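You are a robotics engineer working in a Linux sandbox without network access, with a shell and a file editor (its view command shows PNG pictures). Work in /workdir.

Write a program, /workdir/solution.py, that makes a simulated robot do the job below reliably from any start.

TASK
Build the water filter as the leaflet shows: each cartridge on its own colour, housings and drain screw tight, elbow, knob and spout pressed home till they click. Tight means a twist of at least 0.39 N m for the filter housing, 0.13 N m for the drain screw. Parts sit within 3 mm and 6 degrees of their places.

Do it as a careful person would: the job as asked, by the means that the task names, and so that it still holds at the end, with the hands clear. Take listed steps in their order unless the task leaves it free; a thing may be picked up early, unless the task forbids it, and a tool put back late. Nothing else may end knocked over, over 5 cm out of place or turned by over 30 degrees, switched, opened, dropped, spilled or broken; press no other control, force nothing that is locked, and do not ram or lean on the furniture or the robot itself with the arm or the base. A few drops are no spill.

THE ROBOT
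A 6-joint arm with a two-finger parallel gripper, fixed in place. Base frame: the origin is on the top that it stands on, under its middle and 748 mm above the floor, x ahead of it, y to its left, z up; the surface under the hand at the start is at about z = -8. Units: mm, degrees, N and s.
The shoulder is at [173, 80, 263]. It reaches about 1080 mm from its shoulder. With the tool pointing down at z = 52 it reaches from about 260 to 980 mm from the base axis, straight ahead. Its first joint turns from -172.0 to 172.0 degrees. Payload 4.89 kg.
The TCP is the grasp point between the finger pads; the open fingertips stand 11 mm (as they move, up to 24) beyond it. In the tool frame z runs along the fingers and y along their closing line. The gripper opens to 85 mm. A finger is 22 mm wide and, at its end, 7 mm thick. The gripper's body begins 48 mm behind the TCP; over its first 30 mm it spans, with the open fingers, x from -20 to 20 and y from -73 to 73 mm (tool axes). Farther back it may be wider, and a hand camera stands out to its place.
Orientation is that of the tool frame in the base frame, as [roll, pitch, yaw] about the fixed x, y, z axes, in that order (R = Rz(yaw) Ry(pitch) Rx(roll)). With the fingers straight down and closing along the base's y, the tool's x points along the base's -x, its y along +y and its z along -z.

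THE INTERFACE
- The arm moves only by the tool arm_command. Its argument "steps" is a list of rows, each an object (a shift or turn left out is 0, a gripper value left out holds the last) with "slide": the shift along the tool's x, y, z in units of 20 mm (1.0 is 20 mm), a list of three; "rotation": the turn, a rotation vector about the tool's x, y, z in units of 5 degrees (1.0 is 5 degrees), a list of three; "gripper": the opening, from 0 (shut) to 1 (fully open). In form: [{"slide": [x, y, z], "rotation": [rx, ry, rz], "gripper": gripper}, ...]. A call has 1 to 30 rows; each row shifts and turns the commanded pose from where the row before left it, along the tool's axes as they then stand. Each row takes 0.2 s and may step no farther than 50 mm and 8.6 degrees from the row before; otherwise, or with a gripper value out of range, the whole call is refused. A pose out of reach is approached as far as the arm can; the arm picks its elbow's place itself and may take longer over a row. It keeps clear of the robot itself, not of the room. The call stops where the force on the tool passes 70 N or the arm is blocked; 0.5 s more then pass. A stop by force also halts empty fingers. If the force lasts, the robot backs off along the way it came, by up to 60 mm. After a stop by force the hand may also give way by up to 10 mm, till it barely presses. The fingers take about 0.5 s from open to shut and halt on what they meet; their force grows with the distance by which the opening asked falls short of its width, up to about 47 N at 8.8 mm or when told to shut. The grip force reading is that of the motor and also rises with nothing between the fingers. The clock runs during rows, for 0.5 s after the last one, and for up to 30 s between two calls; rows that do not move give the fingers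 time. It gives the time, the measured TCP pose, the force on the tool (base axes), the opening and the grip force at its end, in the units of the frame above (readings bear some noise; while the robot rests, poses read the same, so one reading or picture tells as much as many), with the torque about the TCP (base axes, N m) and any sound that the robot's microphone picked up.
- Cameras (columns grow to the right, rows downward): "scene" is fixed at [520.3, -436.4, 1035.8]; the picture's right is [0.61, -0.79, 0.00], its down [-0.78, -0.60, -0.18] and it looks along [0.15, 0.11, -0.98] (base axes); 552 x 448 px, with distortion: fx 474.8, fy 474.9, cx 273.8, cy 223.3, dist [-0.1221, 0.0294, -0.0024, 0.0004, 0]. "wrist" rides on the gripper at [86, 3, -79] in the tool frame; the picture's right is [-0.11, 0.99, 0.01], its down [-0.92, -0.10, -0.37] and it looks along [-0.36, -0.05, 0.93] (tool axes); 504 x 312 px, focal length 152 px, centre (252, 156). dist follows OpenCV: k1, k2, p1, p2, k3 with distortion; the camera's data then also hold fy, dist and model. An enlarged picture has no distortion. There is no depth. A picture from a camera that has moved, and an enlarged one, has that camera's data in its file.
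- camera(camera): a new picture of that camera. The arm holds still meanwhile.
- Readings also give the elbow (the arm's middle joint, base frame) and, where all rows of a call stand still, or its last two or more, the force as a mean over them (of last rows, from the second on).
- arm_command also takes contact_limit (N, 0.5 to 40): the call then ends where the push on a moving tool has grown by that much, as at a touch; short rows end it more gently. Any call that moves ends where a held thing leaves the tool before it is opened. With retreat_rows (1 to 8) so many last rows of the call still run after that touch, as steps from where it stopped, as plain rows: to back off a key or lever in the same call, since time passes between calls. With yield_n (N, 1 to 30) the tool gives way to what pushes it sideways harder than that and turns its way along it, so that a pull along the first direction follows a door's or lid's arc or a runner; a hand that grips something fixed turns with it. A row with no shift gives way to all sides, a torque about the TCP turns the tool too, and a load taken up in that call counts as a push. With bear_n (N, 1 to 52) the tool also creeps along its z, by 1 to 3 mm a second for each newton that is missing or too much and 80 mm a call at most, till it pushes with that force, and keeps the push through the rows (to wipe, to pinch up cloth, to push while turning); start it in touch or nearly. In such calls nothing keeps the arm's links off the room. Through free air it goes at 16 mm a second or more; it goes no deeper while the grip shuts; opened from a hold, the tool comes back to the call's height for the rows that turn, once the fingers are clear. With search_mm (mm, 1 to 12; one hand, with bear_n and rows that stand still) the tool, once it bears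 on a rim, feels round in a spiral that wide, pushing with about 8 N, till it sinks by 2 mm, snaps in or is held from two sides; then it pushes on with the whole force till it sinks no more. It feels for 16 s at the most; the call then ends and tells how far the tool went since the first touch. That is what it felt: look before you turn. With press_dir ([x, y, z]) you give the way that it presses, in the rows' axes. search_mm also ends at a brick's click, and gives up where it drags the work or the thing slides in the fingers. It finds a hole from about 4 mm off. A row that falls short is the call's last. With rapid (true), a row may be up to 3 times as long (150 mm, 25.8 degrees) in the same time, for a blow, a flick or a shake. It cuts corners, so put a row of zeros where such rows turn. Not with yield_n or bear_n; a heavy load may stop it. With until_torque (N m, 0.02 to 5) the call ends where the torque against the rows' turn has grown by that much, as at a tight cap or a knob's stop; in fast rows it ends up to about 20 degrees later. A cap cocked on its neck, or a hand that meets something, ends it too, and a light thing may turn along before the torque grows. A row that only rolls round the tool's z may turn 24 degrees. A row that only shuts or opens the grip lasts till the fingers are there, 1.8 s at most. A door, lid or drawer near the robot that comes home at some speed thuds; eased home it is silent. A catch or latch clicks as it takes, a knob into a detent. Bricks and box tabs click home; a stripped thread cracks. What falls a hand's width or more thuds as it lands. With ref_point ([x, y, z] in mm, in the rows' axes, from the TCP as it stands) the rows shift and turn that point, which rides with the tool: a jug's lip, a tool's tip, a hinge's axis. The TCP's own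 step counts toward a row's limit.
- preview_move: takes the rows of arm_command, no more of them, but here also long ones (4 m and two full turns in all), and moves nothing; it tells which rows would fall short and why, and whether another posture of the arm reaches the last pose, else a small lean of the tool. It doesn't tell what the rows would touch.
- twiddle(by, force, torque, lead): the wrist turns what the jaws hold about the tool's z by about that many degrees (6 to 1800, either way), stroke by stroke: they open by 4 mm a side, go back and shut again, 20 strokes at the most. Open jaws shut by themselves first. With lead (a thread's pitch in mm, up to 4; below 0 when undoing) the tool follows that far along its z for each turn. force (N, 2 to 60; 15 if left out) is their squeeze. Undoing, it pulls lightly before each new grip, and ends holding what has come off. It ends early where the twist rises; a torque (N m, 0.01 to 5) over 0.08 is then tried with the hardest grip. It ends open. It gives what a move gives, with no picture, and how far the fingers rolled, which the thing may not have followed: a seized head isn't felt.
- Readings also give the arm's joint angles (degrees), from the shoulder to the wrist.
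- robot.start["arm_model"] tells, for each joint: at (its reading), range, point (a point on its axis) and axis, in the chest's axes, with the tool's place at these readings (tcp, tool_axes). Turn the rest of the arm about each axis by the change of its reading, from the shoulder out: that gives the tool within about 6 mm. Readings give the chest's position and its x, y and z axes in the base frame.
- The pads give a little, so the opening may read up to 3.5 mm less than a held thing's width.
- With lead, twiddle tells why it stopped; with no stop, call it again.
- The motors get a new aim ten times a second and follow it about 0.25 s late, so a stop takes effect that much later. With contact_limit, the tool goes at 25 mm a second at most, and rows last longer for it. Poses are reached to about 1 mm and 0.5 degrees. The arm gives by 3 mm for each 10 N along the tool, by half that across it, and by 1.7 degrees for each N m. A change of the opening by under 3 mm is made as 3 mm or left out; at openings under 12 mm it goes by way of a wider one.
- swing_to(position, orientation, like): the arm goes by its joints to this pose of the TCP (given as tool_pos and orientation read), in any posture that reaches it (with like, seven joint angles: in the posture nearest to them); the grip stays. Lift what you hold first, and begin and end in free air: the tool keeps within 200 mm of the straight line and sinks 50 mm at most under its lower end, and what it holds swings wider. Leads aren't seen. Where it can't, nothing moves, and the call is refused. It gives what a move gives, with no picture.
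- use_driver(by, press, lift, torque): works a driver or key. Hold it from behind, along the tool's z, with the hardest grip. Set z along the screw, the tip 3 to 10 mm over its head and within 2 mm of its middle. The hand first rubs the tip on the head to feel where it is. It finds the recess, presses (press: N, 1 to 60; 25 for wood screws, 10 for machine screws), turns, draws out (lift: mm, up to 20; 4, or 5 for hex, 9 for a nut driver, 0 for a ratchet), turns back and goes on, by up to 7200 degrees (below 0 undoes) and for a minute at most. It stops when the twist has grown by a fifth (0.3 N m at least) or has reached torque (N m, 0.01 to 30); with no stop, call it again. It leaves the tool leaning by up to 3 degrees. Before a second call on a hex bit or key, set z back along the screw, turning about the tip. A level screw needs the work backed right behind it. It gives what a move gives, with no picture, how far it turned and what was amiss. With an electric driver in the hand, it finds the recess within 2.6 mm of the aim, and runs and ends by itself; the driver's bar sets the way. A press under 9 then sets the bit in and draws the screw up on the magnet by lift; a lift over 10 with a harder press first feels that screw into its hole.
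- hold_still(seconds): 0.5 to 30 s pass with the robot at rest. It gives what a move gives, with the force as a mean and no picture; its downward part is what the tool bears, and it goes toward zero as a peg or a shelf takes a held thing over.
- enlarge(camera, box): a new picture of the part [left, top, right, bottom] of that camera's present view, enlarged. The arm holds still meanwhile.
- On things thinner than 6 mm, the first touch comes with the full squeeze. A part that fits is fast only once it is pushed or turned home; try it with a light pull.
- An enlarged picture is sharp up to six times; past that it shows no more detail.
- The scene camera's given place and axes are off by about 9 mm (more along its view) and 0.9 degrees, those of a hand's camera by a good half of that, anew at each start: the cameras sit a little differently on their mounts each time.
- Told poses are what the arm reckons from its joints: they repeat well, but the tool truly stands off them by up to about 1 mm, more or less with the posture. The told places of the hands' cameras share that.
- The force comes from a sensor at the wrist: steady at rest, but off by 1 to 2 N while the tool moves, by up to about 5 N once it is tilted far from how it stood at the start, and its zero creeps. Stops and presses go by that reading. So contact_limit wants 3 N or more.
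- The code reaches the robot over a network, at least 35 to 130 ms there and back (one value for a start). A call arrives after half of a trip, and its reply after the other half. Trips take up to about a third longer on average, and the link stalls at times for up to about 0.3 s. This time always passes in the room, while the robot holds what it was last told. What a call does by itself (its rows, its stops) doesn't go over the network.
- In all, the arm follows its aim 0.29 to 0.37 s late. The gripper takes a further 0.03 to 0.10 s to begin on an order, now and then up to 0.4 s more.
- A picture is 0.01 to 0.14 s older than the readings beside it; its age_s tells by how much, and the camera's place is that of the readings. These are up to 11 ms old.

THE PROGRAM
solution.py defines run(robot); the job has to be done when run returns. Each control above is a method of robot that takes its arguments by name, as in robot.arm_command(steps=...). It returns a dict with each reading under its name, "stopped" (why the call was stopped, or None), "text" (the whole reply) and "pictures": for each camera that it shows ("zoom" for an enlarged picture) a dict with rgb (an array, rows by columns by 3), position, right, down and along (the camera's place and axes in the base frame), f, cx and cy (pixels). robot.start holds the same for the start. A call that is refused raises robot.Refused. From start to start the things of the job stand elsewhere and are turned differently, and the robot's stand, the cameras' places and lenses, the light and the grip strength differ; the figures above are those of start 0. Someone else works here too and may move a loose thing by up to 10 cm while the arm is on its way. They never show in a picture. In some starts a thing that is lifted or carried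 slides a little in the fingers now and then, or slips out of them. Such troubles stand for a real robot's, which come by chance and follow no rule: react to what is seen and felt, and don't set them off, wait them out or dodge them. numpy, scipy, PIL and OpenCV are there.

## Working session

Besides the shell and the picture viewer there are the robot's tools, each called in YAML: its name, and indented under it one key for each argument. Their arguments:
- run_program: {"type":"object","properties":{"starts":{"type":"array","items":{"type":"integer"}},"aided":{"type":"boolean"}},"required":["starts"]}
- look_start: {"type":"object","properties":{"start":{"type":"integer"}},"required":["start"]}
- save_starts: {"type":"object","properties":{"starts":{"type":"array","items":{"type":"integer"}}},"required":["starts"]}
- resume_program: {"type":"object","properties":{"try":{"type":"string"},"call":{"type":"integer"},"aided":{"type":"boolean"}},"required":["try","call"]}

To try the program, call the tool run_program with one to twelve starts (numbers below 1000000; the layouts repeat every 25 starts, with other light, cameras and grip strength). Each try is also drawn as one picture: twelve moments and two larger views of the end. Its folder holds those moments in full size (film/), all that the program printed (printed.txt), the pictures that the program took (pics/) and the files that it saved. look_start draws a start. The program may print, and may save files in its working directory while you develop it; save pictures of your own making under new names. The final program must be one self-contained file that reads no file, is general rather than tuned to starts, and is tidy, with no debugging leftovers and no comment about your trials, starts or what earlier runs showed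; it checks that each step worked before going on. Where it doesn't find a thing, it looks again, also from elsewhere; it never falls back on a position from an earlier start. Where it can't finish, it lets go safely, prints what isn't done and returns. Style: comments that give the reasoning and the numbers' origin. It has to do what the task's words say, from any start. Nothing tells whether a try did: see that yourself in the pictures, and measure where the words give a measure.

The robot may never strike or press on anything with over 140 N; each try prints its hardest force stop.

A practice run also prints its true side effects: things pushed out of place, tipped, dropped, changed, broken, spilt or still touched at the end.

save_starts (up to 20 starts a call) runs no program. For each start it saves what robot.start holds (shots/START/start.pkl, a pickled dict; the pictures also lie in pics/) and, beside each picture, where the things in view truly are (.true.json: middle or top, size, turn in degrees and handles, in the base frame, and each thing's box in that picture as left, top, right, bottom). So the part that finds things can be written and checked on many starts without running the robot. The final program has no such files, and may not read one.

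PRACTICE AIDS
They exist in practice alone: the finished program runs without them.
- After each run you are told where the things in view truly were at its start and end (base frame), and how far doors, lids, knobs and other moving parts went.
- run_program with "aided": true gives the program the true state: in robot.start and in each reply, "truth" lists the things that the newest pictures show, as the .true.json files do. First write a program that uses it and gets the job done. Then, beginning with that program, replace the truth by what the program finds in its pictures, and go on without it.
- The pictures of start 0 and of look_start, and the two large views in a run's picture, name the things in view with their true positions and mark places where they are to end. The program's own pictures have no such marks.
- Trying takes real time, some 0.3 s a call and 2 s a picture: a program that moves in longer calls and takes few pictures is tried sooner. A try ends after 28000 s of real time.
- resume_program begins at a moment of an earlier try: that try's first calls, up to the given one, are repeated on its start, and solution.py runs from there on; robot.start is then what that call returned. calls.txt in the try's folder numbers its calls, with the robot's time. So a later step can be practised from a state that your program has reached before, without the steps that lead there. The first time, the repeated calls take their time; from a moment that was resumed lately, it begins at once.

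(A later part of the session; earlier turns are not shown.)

```bash
cd /workdir && wc -l src/*.py && cat build.py ed.py && cat src/a_geometry.py src/b_arm.py
```

```text
   254 src/a_geometry.py
   214 src/b_arm.py
    97 src/c_parts.py
   388 src/d_vision.py
   213 src/e_search.py
   190 src/f_bench.py
   313 src/g_plan.py
   233 src/h_scout.py
   458 src/i_job.py
  2360 total
import sys,glob
src=''.join(open(f).read() for f in sorted(glob.glob('/workdir/src/*.py')))
for f in sys.argv[1:]: src+='\n'+(open(f).read() if f.endswith('.py') else f)+'\n'
open('/workdir/solution.py','w').write(src.rstrip()+'\n')
open('/workdir/sol.py','w').write(''.join(open(f).read() for f in sorted(glob.glob('/workdir/src/*.py'))))
compile(src,'solution.py','exec')
def sub(f,a,b):
    import glob
    f=glob.glob('/workdir/src/'+f+'*')[0] if len(f)==1 else f
    s=open(f).read(); assert s.count(a)==1,(f,s.count(a),a); open(f,'w').write(s.replace(a,b))
def cut(f,a,b,new):
    "replace from the start of a up to (not including) b"
    import glob
    f=glob.glob('/workdir/src/'+f+'*')[0] if len(f)==1 else f
    s=open(f).read(); assert s.count(a)==1,(f,s.count(a),a); i=s.index(a); j=s.index(b,i+1) if b else len(s); open(f,'w').write(s[:i]+new+s[j:])
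import collections
import functools
import heapq
import itertools
import operator

import cv2
import numpy as np
from scipy import ndimage
from scipy.spatial.distance import cdist
from scipy.spatial.transform import Rotation

# --------------------------------------------------------------------------------------------------
# Geometry. Lengths are in mm and angles in degrees throughout.
# --------------------------------------------------------------------------------------------------

EX, EY, UP = np.eye(3)


def unit(v):
    v = np.asarray(v, float)
    return v / np.maximum(np.linalg.norm(v, axis=-1, keepdims=True), 1e-9)


def dot(a, b):
    return np.einsum('...i,...i', a, b)


def cross(a, b):
    """As np.cross, which is slow for single vectors."""
    return np.array([a[1] * b[2] - a[2] * b[1], a[2] * b[0] - a[0] * b[2], a[0] * b[1] - a[1] * b[0]])


def dist(a, b):
    return float(np.linalg.norm(np.subtract(a, b)))


def turn(vector):
    """The rotation matrix of a rotation vector."""
    return cv2.Rodrigues(np.radians(np.asarray(vector, float)))[0]


def turn_vector(matrix):
    return np.degrees(Rotation.from_matrix(matrix).as_rotvec())


def level(angle):
    """The level unit vector with that heading."""
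    return np.array([np.cos(np.radians(angle)), np.sin(np.radians(angle)), 0.0])


def spokes(count):
    return np.array([level(360 * k / count) for k in range(count)])


def heading(v):
    return float(np.degrees(np.arctan2(v[1], v[0])))


def wrap(angle):
    return (angle + 180.0) % 360.0 - 180.0


def angle_between(a, b):
    return float(np.degrees(np.arccos(np.clip(unit(a) @ unit(b), -1, 1))))


def swing_onto(a, b):
    """The least rotation that takes direction a to direction b."""
    return turn(unit(cross(a, b)) * angle_between(a, b))


def across(axis):
    """Two unit vectors square to the axis and to each other."""
    u = unit(cross(axis, EX if abs(axis[0]) < 0.9 else EY))
    return u, cross(axis, u)


class Pose:
    """A frame: its origin p, and its axes as the columns of R."""

    def __init__(self, p=(0, 0, 0), R=np.eye(3)):
        self.p, self.R = np.array(p, float), np.array(R, float)
        self.x, self.y, self.z = self.R.T

    def __matmul__(self, other):
        if isinstance(other, Pose):
            return Pose(self @ other.p, self.R @ other.R)
        return np.asarray(other) @ self.R.T + self.p

    def inverse(self):
        return Pose(-self.R.T @ self.p, self.R.T)

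    def local(self, points):
        return (np.asarray(points) - self.p) @ self.R

    def shifted(self, by):
        return Pose(self.p + by, self.R)

    def turned(self, matrix, about=None):
        about = self.p if about is None else about
        return Pose(about + matrix @ (self.p - about), matrix @ self.R)

    def toward(self, other, share):
        return Pose(self.p + share * (other.p - self.p),
                    self.R @ turn(share * turn_vector(self.R.T @ other.R)))

    def angle_to(self, other):
        return float(np.degrees(np.arccos(np.clip((np.sum(self.R * other.R) - 1) / 2, -1, 1))))


# Sight lines that graze a solid by less than this pass it, so that it doesn't hide its own outline.
GRAZE = 0.15


class Rod:
    """A cylinder or cone from a to b (points, or heights on the z axis), perhaps with a bore.

    rims tells which of its ends show as a line in a picture; a clear rod hides nothing; lobes is
    the share by which the radius swells and shrinks, eight times round; a domed rod is round at b.
    """

    def __init__(self, a, b, radius, end_radius=None, bore=0.0, rims=(0, 1), clear=False, lobes=0.0, domed=False):
        self.a, self.b = (v * UP if np.isscalar(v) else np.array(v, float) for v in (a, b))
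        self.radii = np.array([radius, radius if end_radius is None else end_radius], float)
        self.bore, self.rims, self.clear, self.lobes, self.domed = bore, rims, clear, lobes, domed
        self.length, self.axis = dist(self.a, self.b), unit(self.b - self.a)
        self.middle = (self.a + self.b) / 2
        self.reach = float(np.hypot(self.length / 2, self.radii.max()))

    def placed(self, pose, scale=1.0):
        return Rod(pose @ (self.a * scale), pose @ (self.b * scale), *self.radii * scale,
                   self.bore * scale, self.rims, self.clear, self.lobes, self.domed)

    def distance(self, points):
        """How far the points are from the solid; below zero inside it."""
        d = points - self.a
        t = d @ self.axis
        r = np.sqrt(np.maximum(dot(d, d) - t * t, 0))
        radial = r - self.radii[0] - np.diff(self.radii) * np.clip(t / self.length, 0, 1)
        if self.bore:
            radial = np.maximum(radial, self.bore - r)
        axial = np.abs(t - self.length / 2) - self.length / 2
        return (np.hypot(np.maximum(radial, 0), np.maximum(axial, 0))
                + np.minimum(np.maximum(radial, axial), 0))

    def hides(self, points, eye):
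        """Which points it hides: their sight lines run between its ends, mantle and bore."""
        if self.clear:
            return np.zeros(len(points), bool)
        start, ray = points - self.a, eye - points
        height, climb = start @ self.axis, ray @ self.axis + 1e-9
        ends = (np.array([[GRAZE], [self.length - GRAZE]]) - height) / climb
        start, ray = start - np.outer(height, self.axis), ray - np.outer(climb, self.axis)
        speed = dot(ray, ray) + 1e-9
        nearest = -dot(start, ray) / speed
        miss = dot(start, start) - nearest ** 2 * speed
        outer, inner = (np.sqrt(np.maximum(radius ** 2 - miss, 0) / speed)
                        for radius in (self.radii.min() - GRAZE, self.bore and self.bore + GRAZE))
        enter = np.maximum(np.maximum(ends.min(axis=0), nearest - outer), 0)
        leave = np.minimum(np.minimum(ends.max(axis=0), nearest + outer), 1)
        return (enter < leave) & ((enter < nearest - inner) | (leave > nearest + inner))

    def circle(self, share, radius, spacing):
        """Points round the axis at that share of the length, and their tangents."""
        u, v = across(self.axis)
        angles = np.linspace(0, 2 * np.pi, max(6, int(2 * np.pi * radius / spacing)), endpoint=False)
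        angles = angles[:, None]
        out, along = np.cos(angles) * u + np.sin(angles) * v, np.cos(angles) * v - np.sin(angles) * u
        return (self.a + share * (self.b - self.a) + radius * (1 - self.lobes * np.cos(8 * angles)) * out,
                along + 8 * self.lobes * np.sin(8 * angles) * out)

    def lines(self, eye, spacing):
        """Points and tangents of its rims and of its two flanks as seen from the eye."""
        for end in self.rims:
            for radius in filter(None, (self.radii[end], self.bore)):
                yield self.circle(end, radius, spacing)
        if self.domed:
            yield Rod(self.b, eye, 0).circle(0, self.radii[1], spacing)
        height = (eye - self.a) @ self.axis
        aside = eye - self.a - height * self.axis
        slope = (self.radii[1] - self.radii[0]) / self.length
        cosine = (self.radii[0] + slope * height) / max(np.linalg.norm(aside), 1e-6)
        # A foreshortened flank gets fewer points, so that it counts as much as it shows.
        count = round(self.length * np.linalg.norm(aside) / dist(eye, self.a) / spacing)
        if abs(cosine) < 1 and count:
            shares = (np.arange(count)[:, None] + 0.5) / count
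            for sine in np.sqrt(1 - cosine ** 2) * np.array([-1, 1]):
                out = cosine * unit(aside) + sine * cross(self.axis, unit(aside))
                first, last = self.a + self.radii[0] * out, self.b + self.radii[1] * out
                yield first + shares * (last - first), np.tile(unit(last - first), (count, 1))

    def skin(self, spacing):
        """Points spread over its mantle and its end faces."""
        shares = np.linspace(0, 1, int(self.length / spacing) + 2)
        rings = [(share, np.interp(share, (0, 1), self.radii)) for share in shares]
        rings += [(end, radius) for end in self.rims
                  for radius in np.arange(self.radii[end] - spacing, self.bore, -spacing)]
        return np.concatenate([self.circle(*ring, spacing)[0] for ring in rings])


class Box:
    """A box between two corners that are given in a frame."""

    def __init__(self, low, high, pose=Pose()):
        self.pose = Pose(pose @ (np.add(low, high) / 2), pose.R)
        self.half = np.abs(np.subtract(high, low)) / 2
        self.middle, self.reach = self.pose.p, float(np.linalg.norm(self.half))

    def placed(self, pose, scale=1.0):
        return Box(-self.half * scale, self.half * scale, pose @ Pose(self.middle * scale, self.pose.R))

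    def distance(self, points):
        d = np.abs(self.pose.local(points)) - self.half
        return np.linalg.norm(np.maximum(d, 0), axis=-1) + np.minimum(d.max(axis=-1), 0)

    def hides(self, points, eye):
        start = self.pose.local(points)
        faces = (np.array([-1, 1])[:, None, None] * (self.half - GRAZE) - start) / (
            self.pose.local(eye) - start + 1e-9)
        return np.maximum(faces.min(axis=0).max(axis=1), 0) < np.minimum(faces.max(axis=0).min(axis=1), 1)


def hidden(points, eye, solids):
    """Which of the points lie behind one of the solids."""
    covered = np.zeros(len(points), bool)
    if len(points):
        rays = unit(points - eye)
        for solid in solids:
            toward = solid.middle - eye
            if toward @ toward - max((rays @ toward).max(), 0) ** 2 < solid.reach ** 2:
                covered |= solid.hides(points, eye)
    return covered


class Shape:
    """A part's solid, made of rods, in the part's own frame."""

    def __init__(self, rods, scale=1.0):
        self.rods = [rod.placed(Pose(), scale) for rod in rods]
        self.skin = np.concatenate([rod.skin(6.0) for rod in self.rods])
        self.middle = (self.skin.min(axis=0) + self.skin.max(axis=0)) / 2
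        self.reach = float(np.linalg.norm(self.skin - self.middle, axis=1).max())
        self.longest = np.eye(3)[np.ptp(self.skin, axis=0).argmax()]

    def outline(self, pose, eye, spacing):
        """Points and tangents of the lines that it shows to the eye when it stands at the pose."""
        eye = pose.local(eye)
        lines = [line for rod in self.rods for line in rod.lines(eye, spacing)]
        points, tangents = (np.concatenate(column) for column in zip(*lines))
        seen = ~hidden(points, eye, self.rods)
        return pose @ points[seen], tangents[seen] @ pose.R.T


# --------------------------------------------------------------------------------------------------
# The arm: kinematics, its bulk, and moves along a list of poses.
# --------------------------------------------------------------------------------------------------

FULL_OPENING = 85.0
PAD_LENGTH, PAD_WIDTH = 37.0, 22.0


class Trouble(Exception):
    """A step didn't work out; the caller looks again and tries anew."""


class Blocked(Trouble):
    """The hand met something where there was thought to be room."""


def tool_axes(azimuth, tilt=0.0):
    """Jaws level, the camera toward azimuth; a tilt above 0 points the fingers that way too."""
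    x = level(azimuth)
    return np.column_stack([x, cross(-UP, x), -UP]) @ turn(EY * tilt)


def tip_length(opening):
    """How far the fingertips stand beyond the TCP: 11 mm open and 24 shut, on links of 57 mm."""
    return float(np.sqrt(57.0 ** 2 - (opening / 2 - 5.5) ** 2) - 32.7)


def beads(a, b, radius, spacing=None):
    """A row of spheres (x, y, z, radius) from a to b."""
    count = int(dist(a, b) / (spacing or radius)) + 2
    return np.c_[np.linspace(a, b, count), np.full(count, radius)]


def carried(pose, spheres):
    return np.column_stack([pose @ spheres[:, :3], spheres[:, 3]])


class Kinematics:
    """Closed-form kinematics of the elbow-up posture that the arm starts in."""

    def __init__(self, start):
        model = start['arm_model']
        points, side = np.array(model['point']), np.array(model['axis'][1])
        self.origin = points[0] + start['chest position']
        self.upper, self.fore = dist(points[0], points[3]), dist(points[3], points[4])
        self.shoulder_offset, self.fore_offset, self.offset = (points[[1, 4, 5]] - points[0]) @ side
        to_tcp = np.array(model['tcp']) - points[5]
        self.link, self.hand = (abs(to_tcp @ model['axis'][joint]) for joint in (5, 6))
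        # The third of the seven listed joints is a dummy. The limits keep the arm off its stops
        # and off its singular postures: the straight elbow and the aligned wrist.
        self.low, self.high = np.delete(np.array(model['range']), 2, axis=0).T + [[4], [-4]]
        self.low[2], self.low[4], self.high[4] = 10.0, 18.0, 162.0

    def joints(self, pose):
        """The joint angles for a pose of the TCP, or None where it is out of reach."""
        centre = pose.p - self.hand * pose.z - self.origin
        radius = np.hypot(*centre[:2])
        if radius < 1.2 * self.offset:
            return None
        q1 = heading(centre) - np.degrees(np.arcsin(self.offset / radius))
        out, side = level(q1), level(q1 + 90)
        pitch = np.arctan2(-pose.z @ out, -pose.z[2])
        link = np.cos(pitch) * out - np.sin(pitch) * UP
        u, z = (centre - self.link * link) @ np.c_[out, UP]
        cosine = (u * u + z * z - self.upper ** 2 - self.fore ** 2) / (2 * self.upper * self.fore)
        if abs(cosine) > 1:
            return None
        q3 = np.arccos(cosine)
        q2 = np.arctan2(u, z) - np.arctan2(self.fore * np.sin(q3), self.upper + self.fore * cosine)
        q5 = np.arccos(np.clip(pose.z @ side, -1, 1))
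        q6 = np.arctan2(pose.y @ link, -pose.x @ link)
        q = np.r_[q1, np.degrees([q2, q3, q2 + q3 - pitch, q5, q6])]
        return q if np.all((q >= self.low) & (q <= self.high)) else None

    def chain(self, q):
        """The elbow, the three points of the wrist, and the pose of the TCP."""
        out, side = level(q[0]), level(q[0] + 90)
        a, b, pitch = np.radians([q[1], q[1] + q[2], q[1] + q[2] - q[3]])
        elbow = self.origin + self.fore_offset * side + self.upper * (np.sin(a) * out + np.cos(a) * UP)
        first = elbow + self.fore * (np.sin(b) * out + np.cos(b) * UP)
        second = first + (self.offset - self.fore_offset) * side
        link = np.cos(pitch) * out - np.sin(pitch) * UP
        third = second + self.link * link
        z = turn(-link * q[4]) @ side
        R = np.column_stack([-link, cross(link, z), z]) @ turn(UP * q[5])
        return (elbow, first, second, third), Pose(third + self.hand * z, R)

    def bulk(self, q):
        """Forearm and wrist as spheres, and upper arm and forearm as rods for the hand to avoid."""
        (elbow, first, second, third), pose = self.chain(q)
        side = level(q[0] + 90)
        # Each wrist housing juts out behind its joint.
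        spheres = [beads(elbow, first, 48), beads(first - 20 * side, second, 48, 30),
                   beads(second - 25 * unit(third - second), third, 48, 30),
                   beads(third - 25 * pose.z, third, 48, 30)]
        upper = self.origin + self.shoulder_offset * side, elbow + (self.shoulder_offset - self.fore_offset) * side
        return np.concatenate(spheres), [Rod(*upper, 65), Rod(elbow, first, 50)]


@functools.lru_cache
def hand_spheres(opening, lens):
    """The hand as spheres in the tool frame, as measured in pictures of it from two sides."""
    half, tip = opening / 2, tip_length(opening)
    finger = [beads((x, half + 3.5, tip - 3.5), (x, half + 3.5, tip - 36), 3.8, 5) for x in (-7.5, 0, 7.5)]
    finger += [beads((0, half + 8, tip - 13), (0, half + 8, tip - 40), 7)]
    for x in (-7, 7):
        finger += [beads((x, half + 9, tip - 47), (x, half + 26, tip - 50), 8.5),
                   beads((x, half + 26, tip - 50), (x, 58 + opening / 10, -68 - opening / 4), 8.5),
                   beads((1.6 * x, half + 9, tip - 47), (1.6 * x, 13, -80), 8)]
    finger = np.concatenate(finger)
    camera = lens.p - 16 * lens.z
    return np.concatenate([
        finger, finger * (1, -1, 1, 1),
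        beads((0, -12, -70), (0, 12, -70), 22, 12), beads((0, -24, -88), (0, 24, -88), 23, 16),
        beads((0, 0, -128), (0, 0, -220), 42, 20), beads((-38, 0, -102), (-38, 0, -110), 26),
        beads(camera - 5 * lens.x, camera + 5 * lens.x, 22), beads(camera, (38, 0, -122), 14)])


def row_between(here, there):
    """The row of a command that leads from one pose to the other."""
    return {'slide': (here.local(there.p) / 20).round(6).tolist(),
            'rotation': (turn_vector(here.R.T @ there.R) / 5).round(6).tolist()}


class Arm:
    """Moves the robot and keeps its latest readings."""

    def __init__(self, robot):
        self.robot = robot
        self.kinematics = Kinematics(robot.start)
        self.heard, self.zero, self.zero_torque = '', 0.0, np.zeros(3)
        self.note(robot.start)
        # Rows add up from the commanded pose, which under load is not the measured one.
        self.aim = self.pose

    def note(self, reply):
        self.pose = Pose(reply['tool_pos'],
                         Rotation.from_euler('xyz', reply['orientation'], degrees=True).as_matrix())
        self.q = np.delete(np.array(reply['joint angles'], float), 2)
        self.force = np.array(reply['contact_force'], float)
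        self.torque = np.array(reply['wrist_torque'], float)
        self.opening, self.squeeze = reply['grip_width'], reply['grasp_force']
        self.stopped = reply['stopped'] or 'out of reach' in reply['text'] and 'the arm fell short'
        self.heard += str(reply.get('heard', ''))

    def command(self, rows, **options):
        self.note(self.robot.arm_command(steps=rows, **options))

    def can_reach(self, pose):
        """Folded up or turned far round, the arm may meet the robot's body; the robot is asked about that."""
        q = self.kinematics.joints(pose)
        if q is None or abs(q[0]) < 95 and q[2] < 139:
            return q is not None
        way = [self.kinematics.chain(joints)[1] for joints in np.linspace(self.q, q, 13)]
        return 'fall short' not in self.robot.preview_move(steps=list(map(row_between, way, way[1:])))['text']

    def unloaded(self):
        """In free air the tool is where it was told to be."""
        self.aim = self.pose

    def trim(self):
        """In free air, before a touch: have the next move make up for the arm's miss, as far as that repeats."""
        self.aim = self.aim.toward(self.pose, 0.6)
        # The force reads off by up to 5 N, according to how the tool is tilted.
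        self.zero, self.zero_torque = float(np.clip(self.force[2], -6, 6)), self.torque

    def follow(self, goals, step=40.0, swing=7.0, **options):
        """Go straight from pose to pose, by at most step and swing a row. False if stopped.

        A number among the poses sets the opening.
        """
        rows, way = [], [self.aim]
        for goal in goals:
            start = way[-1]
            if not isinstance(goal, Pose):
                rows.append({'gripper': float(np.clip(goal / FULL_OPENING, 0, 1))})
                way.append(start)
                continue
            count = max(1, int(np.ceil(max(dist(start.p, goal.p) / step, start.angle_to(goal) / swing) - 1e-3)))
            for k in range(count):
                way.append(start.toward(goal, (k + 1) / count))
                rows.append(row_between(*way[-2:]))
        for first in range(0, len(rows), 30):
            leg = way[first:first + 31]
            self.command(rows[first:first + 30], **options)
            self.aim = leg[-1]
            if self.stopped:
                # A stop leaves the commanded pose on the path, as far along as the tool got.
                fine = [a.toward(b, share) for a, b in zip(leg, leg[1:]) for share in np.linspace(0, 1, 21)]
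                self.aim = min(fine, key=lambda at: dist(at.p, self.pose.p) + at.angle_to(self.pose))
                return False
        return True

    def shift(self, by, **options):
        return self.follow([self.aim.shifted(by)], **options)

    def screwing(self, angle, advance=0.0):
        """Poses that roll the tool on by that angle, and advance it along its z."""
        shares = np.linspace(0, 1, 2 + int(abs(angle) / 120))[1:]
        return [self.aim @ Pose(share * advance * UP, turn(share * angle * UP)) for share in shares]

    def grip(self, opening):
        self.follow([opening, self.aim])

    def rest(self):
        """Stand still for a moment: only then do force and torque read true."""
        self.command([{}, {}])

    def bear(self, force):
        """Press straight down. Giving way to the sides keeps the arm's flexing from dragging the base."""
        self.command([{}] * 4, bear_n=min(max(force + self.zero, 1), 52), press_dir=(-self.pose.R[2]).tolist(), yield_n=2)
        self.unloaded()
```

```bash
cd /workdir && cat src/c_parts.py src/d_vision.py
```

```text
# --------------------------------------------------------------------------------------------------
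# The kit. Its sizes were measured in close pictures and are given for a base plate 240 mm long;
# the whole kit scales with the plate, which is measured anew each time.
# --------------------------------------------------------------------------------------------------

PLATE = Box((-120, -60, 0), (120, 60, 26.6))
PLATE_TOP, DISC_TOP, PORT_TOP, BOSS_TOP = 26.6, 37.2, 38.1, 42.0
BOSS_PITCH, BOSS_RADIUS = 76.0, 22.4
BOSSES = [np.array([x, 23.73, 0]) for x in (0, -BOSS_PITCH, BOSS_PITCH)]
PORTS = [np.array([x, -39.69, 0]) for x in (-100, -38, 38, 100)]
BOSS_RODS = [Rod(PLATE_TOP, BOSS_TOP, 22.0, bore=19.1, rims=(1,)),
             Rod(DISC_TOP - 0.4, DISC_TOP, 16.8, bore=10.0, rims=(1,))]
PORT_RODS = [Rod(PLATE_TOP, PORT_TOP, 9.45, rims=(1,))]
BASE_RODS = ([rod.placed(Pose(at)) for at in BOSSES for rod in BOSS_RODS]
             + [rod.placed(Pose(at)) for at in PORTS for rod in PORT_RODS])
BOSS_CORES = [Rod(PLATE_TOP, DISC_TOP - 0.5, 19.1, bore=6.5).placed(Pose(at)) for at in BOSSES]

# The rings wait on a ridge, the tubes and the spout in a rack; heights are over the table.
RIDGE_TOP = 10.6
RACK = Box((-113, -57, 0), (113, 57, 15.3))
RACK_TUBES = np.array([(x, -36.5, 3.3) for x in (-93, -31, 31)])
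RACK_SPOUT = np.array([93.5, 0, 6.0])

# A leaflet is a board that leans back, with a scale of its own.
BOARD_WIDTH, BOARD_HEIGHT, BOARD_LEAN = 389.0, 279.0, 30.0

# The fingertips reach this far beyond the point at which a part is gripped.
GRIP_DEPTH = 8.0


def lying(height, roll=0.0):
    """A part's pose on its side, its axis along x at that height."""
    return Pose(height * UP, turn(EY * 90) @ turn(UP * roll))


def tipped(height, angle):
    """A part's pose when tipped over by that angle, its foot at that height."""
    return Pose(height * UP, turn(EY * angle))


class Kind:
    """A kind of part, in its own frame: z up its axis from its foot.

    tone: how it stands out in a picture, at the height and radius that core gives.
    rests: its poses on a flat top, the usual ones first.
    grips: (x, z, width, closing) for the point between the pads and their closing line, None where
    any across the axis will do; the better ones first.
    heights: of its foot over the table where it meets its seat, where it comes to rest in it, and
    when it is home; then by how much it may seem to stand higher than that and still be in its seat.
    period: the turn about z after which it looks the same, 0 if it is round.
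    """

    def __init__(self, name, rods, tone, core, rests, grips, heights, period=0, two_ended=False):
        self.name, self.rods, self.tone, self.core = name, rods, tone, core
        self.rests, self.grips, self.period, self.two_ended = rests, grips, period, two_ended
        self.entry, self.rest, self.home, self.slack = heights


def cartridge(colour, tone):
    return Kind(colour + ' cartridge', [Rod(0, 81.5, 18, bore=6.8)], tone, (78, 10), [Pose(), lying(18)],
                [(0, 70, 36, None), (0, 58, 36, None)], (TUBE_TOP, 38.1, 38.1, 3), two_ended=True)


TUBE_TOP = PLATE_TOP + 95
PUSH_FIT = (PORT_TOP, 29.6, 27.6, 4)
HOOK = [(22.2 - 22.2 * np.cos(a), 0, 100.9 + 22.2 * np.sin(a)) for a in np.linspace(0, np.pi, 9)]

# A ring is pinched by its wall. The inner finger can't pass the boss, so it falls the last bit.
RING = Kind('seal ring', [Rod(1.05, 3.45, 26.2, bore=22.8)], 'red', (2.3, 24.5), [Pose()],
            [(23.6, GRIP_DEPTH + 0.7, 5.2, EX)], (BOSS_TOP, BOSS_TOP + 1, PLATE_TOP, 3), two_ended=True)
TUBE = Kind('core tube', [Rod(0, 95, 6.05, bore=3.75)], None, (48, 0), [Pose(), lying(6)],
            [(0, 82, 12.2, None), (0, 66, 12.2, None)], (DISC_TOP, PLATE_TOP, PLATE_TOP, 5), two_ended=True)
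CARTRIDGES = [cartridge('white', 'light'), cartridge('black', 'dark'), cartridge('orange', 'yellow')]
HOUSING = Kind('housing', [Rod(0, 12.5, 26.3, bore=23.4), Rod(12.5, 92, 25.4, rims=(), clear=True),
                           Rod(92, 96.7, 25.4, 19, rims=(), clear=True), Rod(96.7, 108.4, 16.3),
                           Rod(108.4, 110, 16.3, 13, rims=(), clear=True)],
               'light', (103, 5), [Pose(), lying(25.8), tipped(110, 180)],
               [(0, 108.5, 33.2, None), (0, 76, 50.6, None), (0, 55, 50.6, None)], (TUBE_TOP, 39.3, 31.5, 7))
SCREW = Kind('drain screw', [Rod(0, 10.1, 4.5, rims=(0,)), Rod(10.1, 22.2, 10)], 'yellow', (16, 3),
             [Pose(), lying(10), tipped(2.7, 56), tipped(23, 180)],
             [(0, 22, 19.8, None), (0, 17, 19.8, None), (0, 11, 19.8, None), (0, 11.3, 22.6, UP)], (PORT_TOP, 35, 27.6, 4))
KNOB = Kind('knob', [Rod(0, 10.9, 4.5, rims=(0,)), Rod(10.9, 24.8, 12, lobes=0.05),
                     Rod(24.8, 27.2, 12, 10.2, rims=(1,), lobes=0.05)], 'dark', (18, 3),
            [Pose(), lying(12.2), tipped(2.6, 51), tipped(27.2, 180)], 
            [(0, 22, 24.7, EX), (0, 13.6, 24.7, EX), (0, 13.6, 27.2, UP)], PUSH_FIT, period=45)
# On its side the elbow rolls by 6 degrees, till its outlet touches the table.
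ELBOW = Kind('elbow', [Rod(0, 10.2, 4.5, rims=(0,)), Rod(10.2, 31, 8.1, rims=(0,)), Rod(31, 33.6, 8.1, 5.4),
                       Rod((0, 0, 24.5), (18.9, 0, 24.5), 6.3, rims=(1,))], 'light', (23, 2),
             [lying(7.7, 84), lying(7.7, -84), tipped(2, 48), tipped(33.6, 180), tipped(18.9, 90), Pose()],
             [(5.4, 24.5, 28.5, EX), (0, 24.5, 16.2, EY), (5.4, 17, 28.5, EX), (2, 16.8, 33.6, UP)], PUSH_FIT, period=360)
SPOUT = Kind('spout', [Rod(0, 10, 4.5, rims=(0,)), Rod(10, 35, 7.9), Rod(35, 100.9, 4.25, rims=())]
             + [Rod(a, b, 4.25, rims=(), domed=True) for a, b in zip(HOOK, HOOK[1:])]
             + [Rod(HOOK[-1], (44.4, 0, 91), 4.25, rims=(1,))], None, (60, 0),
             [lying(7, 86), lying(7, -86)],
             [(0, 100, 8.5, EY), (0, 82, 8.5, None), (0, 62, 8.5, None)], PUSH_FIT, period=360)


# --------------------------------------------------------------------------------------------------
# Vision. Light, colours and exposure vary, so parts are told by their outlines and by how they
# stand out from what is round them, never by a fixed colour.
# --------------------------------------------------------------------------------------------------

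# Each tone as a function of the logarithms of red, green and blue, so that gain drops out.
TONES = {'light': lambda r, g, b: np.minimum(np.minimum(r, g), b),
         'dark': lambda r, g, b: -np.maximum(np.maximum(r, g), b),
         'red': lambda r, g, b: r - g,
         'yellow': lambda r, g, b: 0.7 * g - b}
DIRECTIONS = 8
FINE = 64
share_of = operator.itemgetter(1)  # of a fit, which gives a pose and the share of the outline that is there


def sample(image, pixels, mode=cv2.INTER_LINEAR):
    """The image at an array of (column, row); OpenCV takes under 32768 of them in a line."""
    flat = np.clip(pixels, -9, 9999).astype(np.float32).reshape(1, -1, 2)
    values = [cv2.remap(image, flat[:, first:first + 32000], None, mode)[0]
              for first in range(0, flat.shape[1], 32000)]
    return np.concatenate(values or [image[0, :0]]).reshape(pixels.shape[:-1] + image.shape[2:])


def joined(tiles):
    """Tiles stacked top to bottom, their exposures evened out at the seams."""
    steps = [np.median((above[-1] + 1.0) / (below[0] + 1.0), axis=0) for above, below in zip(tiles, tiles[1:])]
    gains = np.cumprod([np.ones(3)] + steps, axis=0)
    gains = np.float32(gains / np.median(gains, axis=0))
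    return np.concatenate([tile * gain for tile, gain in zip(tiles, gains)])


def mosaic(rows):
    """One picture from rows of adjoining enlarged ones."""
    strips = [joined([tile['rgb'].swapaxes(0, 1) for tile in row]).swapaxes(0, 1) for row in rows]
    return dict(rows[0][0], rgb=np.ascontiguousarray(joined(strips)))


def camera_pose(picture):
    axes = np.column_stack([picture['right'], picture['down'], picture['along']])
    return Pose(picture['position'], Rotation.from_matrix(axes).as_matrix())


class Shot:
    """A picture of the hand's camera, with the hand (spheres in the base frame) masked out."""

    def __init__(self, picture, hand, correction):
        self.told, self.told_focus = camera_pose(picture), picture['f']
        self.centre = np.array([picture['cx'], picture['cy']]) - 0.5
        self.correct(correction)
        # Whole numbers, FINE to a grey level, take half the memory of floats.
        self.image = (FINE * cv2.GaussianBlur(picture['rgb'], (0, 0), 0.9)).astype(np.uint16)
        # Most of a picture is flat, so its weaker slopes tell the grain.
        self.grain = max(0.7, float(np.percentile(np.linalg.norm(self.slopes(self.lattice(6))[..., 0], axis=2), 35)))
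        self.open = self.beside(hand)
        self.maps = {}

    def correct(self, correction):
        """Apply the camera's true offset (3), turn (3) and change of focal length (percent)."""
        self.camera = self.told @ Pose(correction[:3], turn(correction[3:6]))
        self.eye = self.camera.p
        self.focus = self.told_focus * (1 + correction[6] / 100)

    @property
    def rgb(self):
        return self.image / np.float32(FINE)

    def colours(self, pixels):
        return sample(self.image, pixels) / np.float32(FINE)

    def slopes(self, pixels):
        """How the three colours change there, to the right and downward."""
        return np.stack([self.colours(pixels + way) - self.colours(pixels - way) for way in np.eye(2)], axis=-1) / 2

    def lattice(self, spacing):
        steps = (np.arange((spacing - 1) / 2, size, spacing) for size in self.image.shape[1::-1])
        return np.stack(np.meshgrid(*steps), axis=-1)

    def beside(self, hand):
        """A mask of the pixels that the hand leaves open; it is worked out for every sixth."""
        hand = hand[self.camera.local(hand[:, :3])[:, 2] > hand[:, 3]]
        toward = hand[:, :3] - self.eye
        grazing = np.sqrt(dot(toward, toward) - hand[:, 3] ** 2)
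        free = np.uint8([np.all(row @ toward.T < grazing, axis=1) for row in self.rays(self.lattice(6))])
        mask = cv2.resize(free, self.image.shape[1::-1], interpolation=cv2.INTER_NEAREST)
        return cv2.erode(mask, np.ones((7, 7), np.uint8), borderValue=0)

    def project(self, points):
        local = self.camera.local(points)
        return self.centre + self.focus * local[..., :2] / np.maximum(local[..., 2:], 1e-3)

    def rays(self, pixels):
        flat = (pixels - self.centre) / self.focus
        return unit(np.concatenate([flat, np.ones_like(flat[..., :1])], axis=-1)) @ self.camera.R.T

    def pixel_size(self, point):
        return dist(point, self.eye) / self.focus

    def shows(self, points):
        return sample(self.open, self.project(points), cv2.INTER_NEAREST) > 0

    def contrast(self, tone):
        """How far each pixel stands out in that tone from the ground, 75 pixels round it: 0 to 255."""
        if tone not in self.maps:
            value = cv2.blur(TONES[tone](*cv2.split(np.log(self.rgb + 8))), (3, 3))
            ground = cv2.morphologyEx(cv2.blur(value, (9, 9)), cv2.MORPH_OPEN, np.ones((75, 75), np.uint8))
            self.maps[tone] = np.uint8(255 * np.clip((value - ground) / 0.6, 0, 1))
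        return self.maps[tone]

    def line_map(self):
        """For each direction, stacked: how plainly a line of it passes within 2 pixels."""
        if 'lines' not in self.maps:
            cos = sin = 0
            for channel in cv2.split(self.image):
                right, down = (cv2.Sobel(channel, cv2.CV_32F, x, 1 - x, scale=1 / 8 / FINE) for x in (1, 0))
                cos, sin = cos + right * right - down * down, sin + 2 * right * down
            power = np.hypot(cos, sin) + 1e-6
            weight = 255 * power / (power + np.float32(5 * self.grain) ** 2)
            layers = []
            for angle in np.linspace(0, 2 * np.pi, DIRECTIONS, endpoint=False, dtype=np.float32):
                match = np.maximum(-(cos * np.cos(angle) + sin * np.sin(angle)) / power, 0)
                layers.append(cv2.dilate((weight * match * match).astype(np.uint8), np.ones((5, 5), np.uint8)))
            self.maps['lines'] = np.stack(layers) * self.open
        return self.maps['lines']

    def outline(self, shape, pose, spacing, solids=()):
        """The points of a part's outline that this picture shows, and their directions in it."""
        points, tangents = shape.outline(pose, self.eye, spacing)
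        seen = self.shows(points) & ~hidden(points, self.eye, solids)
        points, tangents = points[seen], tangents[seen]
        return points, unit(self.project(points + 0.1 * tangents) - self.project(points))

    def share_in_view(self, shape, pose, solids):
        return len(self.outline(shape, pose, 3, solids)[0]) / len(shape.outline(pose, self.eye, 3)[0])


class Camera:
    """Takes enlarged pictures with the hand's camera."""

    def __init__(self, arm):
        self.arm, self.picture = arm, arm.robot.start['pictures']['wrist']
        self.lens = arm.pose.inverse() @ camera_pose(self.picture)
        self.frame = np.array(self.picture['rgb'].shape[1::-1], float)
        self.correction = np.zeros(7)

    def tiles(self, low, high, zoom):
        """The region between two corners of the plain picture, enlarged piece by piece."""
        tile = self.frame / zoom
        counts = np.clip(np.ceil((high - low) / tile - 0.05), 1, int(zoom)).astype(int)
        first = np.clip((low + high - counts * tile) / 2, 0, self.frame - counts * tile)

        def piece(corner):
            box = np.r_[corner, np.minimum(corner + tile, self.frame)]
            return self.arm.robot.enlarge(camera='wrist', box=box.clip(0).tolist())['pictures']['zoom']

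        rows = [[piece(first + tile * (i, j)) for i in range(counts[0])] for j in range(counts[1])]
        return Shot(mosaic(rows), carried(self.arm.pose, hand_spheres(self.arm.opening, self.lens)), self.correction)

    def panorama(self):
        return self.tiles(0 * self.frame, self.frame, 3)

    def look(self, points, margin=10.0, pixel_size=0.45):
        """A picture of the points and so much round them, in which a pixel spans no more than that."""
        local = (self.arm.pose @ self.lens).local(points)
        scale = self.picture['f'] / np.maximum(local[:, 2:], 20)
        middle = self.picture['cx'], self.picture['cy']
        low = np.clip(middle + ((local[:, :2] - margin) * scale).min(axis=0), 0, self.frame - 1)
        high = np.clip(middle + ((local[:, :2] + margin) * scale).max(axis=0), low + 1, self.frame)
        # Past six times an enlargement shows nothing more.
        zoom = max(min(self.frame / (high - low)), round(1 / (pixel_size * np.median(scale))))
        return self.tiles(low, high, min(zoom, 6))


def emphasis(along):
    """Each outline point's direction as a number, and its weight.

    Rare directions count for more: straight lines are everywhere, and it is ends and bends that tell a part.
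    """
    numbers = np.round(np.arctan2(along[:, 1], along[:, 0]) / np.pi * DIRECTIONS).astype(int) % DIRECTIONS
    weights = np.bincount(numbers)[numbers] ** -0.5
    return numbers, weights * len(weights) / max(weights.sum(), 1e-9)


class Edges:
    """The edges that a picture shows within reach (in mm) of a part's outline."""

    def __init__(self, shot, shape, pose, reach, solids=()):
        self.shot, self.size = shot, shot.pixel_size(pose @ shape.middle)
        spacing = max(2.5 * self.size, 1.0)
        points, along = shot.outline(shape, pose, spacing, solids)
        normals = along[:, ::-1] * (1, -1)
        span = max(1.5, reach / self.size)
        step = max(0.5, span / 16)
        offsets = step * np.arange(-np.ceil(span / step) - 1, np.ceil(span / step) + 2)
        pixels = shot.project(points)[:, None] + offsets[:, None] * normals[:, None]
        slopes = shot.slopes(pixels)
        crossing, running = (np.linalg.norm(dot(slopes, way[:, None, None]), axis=2) for way in (normals, along))
        before, here, after = crossing[:, :-2], crossing[:, 1:-1], crossing[:, 2:]
        # An edge is a peak that runs within 27 degrees of the outline; the nearer one is preferred.
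        peaks = (here > before) & (here >= after) & (here > 2 * running[:, 1:-1]) & (here > 2.5 * shot.grain)
        merit = peaks * np.sqrt(here) * np.exp(-0.8 * (offsets[1:-1] / span) ** 2)
        rows = np.flatnonzero(peaks.any(axis=1))
        best = rows, merit[rows].argmax(axis=1)
        between = 0.5 * (before - after)[best] / (before - 2 * here + after)[best]
        self.points, self.normals = points[rows], normals[rows]
        self.pixels = pixels[:, 1:-1][best] + (step * between)[:, None] * self.normals
        # Each point's weight is booked to the half of the part that it is on.
        upper = (pose.local(points) - shape.middle) @ shape.longest > 0
        weights = emphasis(along)[1][:, None] * np.c_[~upper, upper]
        self.weights, self.sought = weights[rows], weights.sum(axis=0)
        self.tolerance = 0.35 + 0.6 * self.size

    def misses(self, motion=Pose()):
        """How far the outline, so moved, is from these edges, in mm."""
        return dot(self.shot.project(motion @ self.points) - self.pixels, self.normals) * self.size


def robust_step(misses, start, spread, soft):
    """A Gauss-Newton step that makes the misses small, discounting those well over soft.

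    The unknowns stand at start, and are drawn to zero with the given standard deviations.
    """
    now = misses(0 * start)
    slopes = np.column_stack([(misses(1e-3 * way) - now) / 1e-3 for way in np.eye(len(start))])
    prior = np.diag(1 / np.square(spread))
    step = 0 * start
    for _ in range(6):
        # Neighbouring edge points err alike, so each counts as a tenth of a measurement.
        weights = 0.1 / (soft ** 2 + (now + slopes @ step) ** 2)
        step = -np.linalg.solve(slopes.T * weights @ slopes + prior, slopes.T @ (weights * now) + prior @ start)
    return step


def fit(shape, pose, shots, spread, reach=4.0, solids=(), frame=None):
    """Pull a part's outline onto the edges in the pictures.

    spread: how freely it shifts along and turns about the axes of frame, by default level axes
    through its foot if it stands, else through its middle. Gives its pose, and the share of the
    outline in view that lies on edges.
    """
    frame = frame or Pose(pose.p if pose.z[2] > 0.9 else pose @ shape.middle)
    guess, change = pose, np.zeros(6)

    def motion(x):
        return frame @ Pose(x[:3], turn(x[3:])) @ frame.inverse()

    for span in np.geomspace(reach, 0.8, 2 + int(2 * np.log(max(reach, 1)))):
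        found = [Edges(shot, shape, pose, span, solids) for shot in shots]
        tolerance = np.concatenate([np.full(len(edges.points), edges.tolerance) for edges in found])
        undo = motion(change).inverse()

        def misses(step):
            moved = motion(change + step) @ undo
            return np.concatenate([edges.misses(moved) for edges in found])

        step = robust_step(misses, change, spread, np.maximum(span / 3, tolerance / 2))
        hits = (np.abs(misses(step)) < tolerance) @ np.concatenate([edges.weights for edges in found])
        change = change + step
        pose = motion(change) @ guess
    # The added points keep a scrap of outline from passing for the whole, and one half alone won't do.
    sought = sum(edges.sought for edges in found)
    share = hits.sum() / (sought.sum() + 10)
    return pose, min(share, 1.7 * np.min((hits + 20 * share) / (sought + 20)))


def ground_grid(centre, radius, height, spacing=3.5):
    """Level points that fill a circle."""
    steps = np.arange(-radius, radius + 1e-6, spacing)
    x, y = (values.ravel() for values in np.meshgrid(steps, steps))
    return np.c_[x + centre[0], y + centre[1], np.full(len(x), height)][np.hypot(x, y) <= radius]


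def standing_out(shots, tone, places, pattern, solids):
    """The mean contrast at a pattern of points over each place, in the pictures that show it."""
    total, count = np.zeros((2, len(places)))
    middles = places + pattern.mean(axis=0)
    for shot in shots:
        seen = np.flatnonzero(shot.shows(middles))
        seen = seen[~hidden(middles[seen], shot.eye, solids)]
        total[seen] += sample(shot.contrast(tone), shot.project(places[seen] + pattern[:, None])).mean(axis=0)
        count[seen] += 1
    return total / np.maximum(count, min(len(shots), 1.4))


def line_scores(shape, pose, shifts, shots, solids=()):
    """How well the part's outline lies on lines, for each of these shifts of its pose."""
    total, count = np.zeros(len(shifts)), 12
    for shot in shots:
        points, along = shot.outline(shape, pose, np.clip(shape.reach / 8, 3, 7), solids)
        layers, weights = emphasis(along)
        lines = shot.line_map()
        pixels = np.clip(shot.project(points + shifts[:, None]) + 0.5, 0, np.array(lines.shape[:0:-1]) - 1)
        total += lines[layers, pixels[..., 1].astype(int), pixels[..., 0].astype(int)] @ weights / 255
        count += len(points)
    return total / count


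def red_scores(shape, pose, shifts, shots, solids):
    """The same for a ring, by how red it would be: a bare boss has much the same outline."""
    ring = shape.rods[0]
    return standing_out(shots, 'red', shifts, pose @ ring.circle(0.5, (ring.radii[0] + ring.bore) / 2, 7)[0], ())


def seek(shape, poses, shifts, shots, spread, solids=(), frame=None, score=line_scores):
    """As fit, from those of the poses and their shifts that suit the pictures best."""
    scores = np.array([score(shape, pose, shifts, shots, solids) for pose in poses])
    guesses = [poses[k].shifted(shifts[scores[k].argmax()]) for k in np.argsort(-scores.max(axis=1))[:3]]
    return max((fit(shape, guess, shots, spread, 3.0, solids, frame) for guess in guesses), key=share_of)


def top_view(shot, image, corner, size, spacing):
    """The image laid onto a level rectangle that begins at the corner; x runs along its columns."""
    row = corner + np.outer(np.arange(0, size[0], spacing), EX)
    return sample(image, np.float32([shot.project(row + y * EY) for y in np.arange(0, size[1], spacing)]))


def peaks_of(image, window, count):
    """The (column, row) of the highest local maxima."""
    rows, columns = np.nonzero((image == ndimage.maximum_filter(image, window)) & (image > 0))
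    return np.c_[columns, rows][np.argsort(-image[rows, columns])[:count]]


def base_guesses(shot):
    """Poses and scales of the base, from pairs of bull's-eyes such as its bosses make."""
    # The table is about level with the robot's foot, which puts the bosses near this height.
    corner, spacing = np.r_[shot.eye[:2] - 600, 40.0], 1.5
    view = top_view(shot, np.log(shot.rgb[..., 2] + 8) * shot.open, corner, (1200, 1200), spacing)
    slope = cv2.Sobel(view, -1, 1, 0) + 1j * cv2.Sobel(view, -1, 0, 1)
    doubled = (slope ** 2 / (np.abs(slope) ** 2 + 0.2)).astype(np.complex64)
    x, y = np.meshgrid(*[spacing * np.arange(-18, 19)] * 2)
    pattern = np.exp(2j * np.arctan2(y, x)) * (np.abs(np.hypot(x, y) - 16) < 11)
    roundness = cv2.filter2D(doubled.real, -1, pattern.real) + cv2.filter2D(doubled.imag, -1, pattern.imag)
    centres = corner + spacing * np.c_[peaks_of(roundness, 21, 7), np.zeros(7)]
    for middle, end in itertools.permutations(centres, 2):
        scale = dist(middle, end) / BOSS_PITCH
        if 0.85 < scale < 1.4:
            for yaw in heading(end - middle) + np.array([0, 180]):
                axes = turn(UP * yaw)
                yield Pose(middle - axes @ (BOSSES[0] + 39 * UP) * scale, axes), scale


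def calibrate(pose, scale, shots, correction, reaches):
    """Fit the base's pose and scale together with the camera's error, from views of the base."""
    # The camera's error is told to be about 5 mm and 0.5 degrees; the base may be anywhere.
    spread = np.r_[5, 5, 9, 0.5, 0.5, 0.5, 0.5, np.full(5, 50.0)]
    for reach in reaches:
        found = []
        for shot in shots:
            shot.correct(correction)
            shape = Shape(BASE_RODS, scale)
            # Each view is matched on its own first: they don't agree until the camera is known.
            shifts = ground_grid((0, 0), reach, 0, 1.5)
            near = pose.shifted(shifts[line_scores(shape, pose, shifts, [shot]).argmax()]) if reach > 3 else pose
            near, share = fit(shape, near, [shot], (9, 9, 9, 0.01, 0.01, 3), min(reach, 2.5))
            if share > 0.4:
                edges = Edges(shot, shape, near, 0.8)
                edges.points = near.local(edges.points)
                found.append(edges)
        if len(found) < 2:
            raise Trouble('the base shows in too few views')

        def moved(x):
            return pose.shifted(x[7:10]).turned(turn(UP * x[10]))

        def misses(x):
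            for edges in found:
                edges.shot.correct(correction + x[:7])
            grown = Pose(moved(x).p, moved(x).R * (1 + x[11] / 100))
            return np.concatenate([edges.misses(grown) for edges in found])

        soft = np.concatenate([np.full(len(edges.points), edges.tolerance / 2) for edges in found])
        step = robust_step(misses, np.r_[correction, np.zeros(5)], spread, np.maximum(soft, reach / 15))
        pose, scale, correction = moved(step), scale * (1 + step[11] / 100), correction + step[:7]
    for shot in shots:
        shot.correct(correction)
    return pose, scale, correction


def find_base(shots):
    """The likeliest pose and scale of the base, and the share of its outline that is there."""
    best = (None, 1.0, 0.0)
    for shot in shots:
        for pose, scale in base_guesses(shot):
            pose, share = fit(Shape(BASE_RODS, scale), pose, [shot], (9, 9, 9, 0.01, 0.01, 3))
            if share > best[2] and shot.shows(pose @ (np.array(PORTS + BOSSES) * scale)).sum() >= 5:
                best = pose, scale, share
    return best
```

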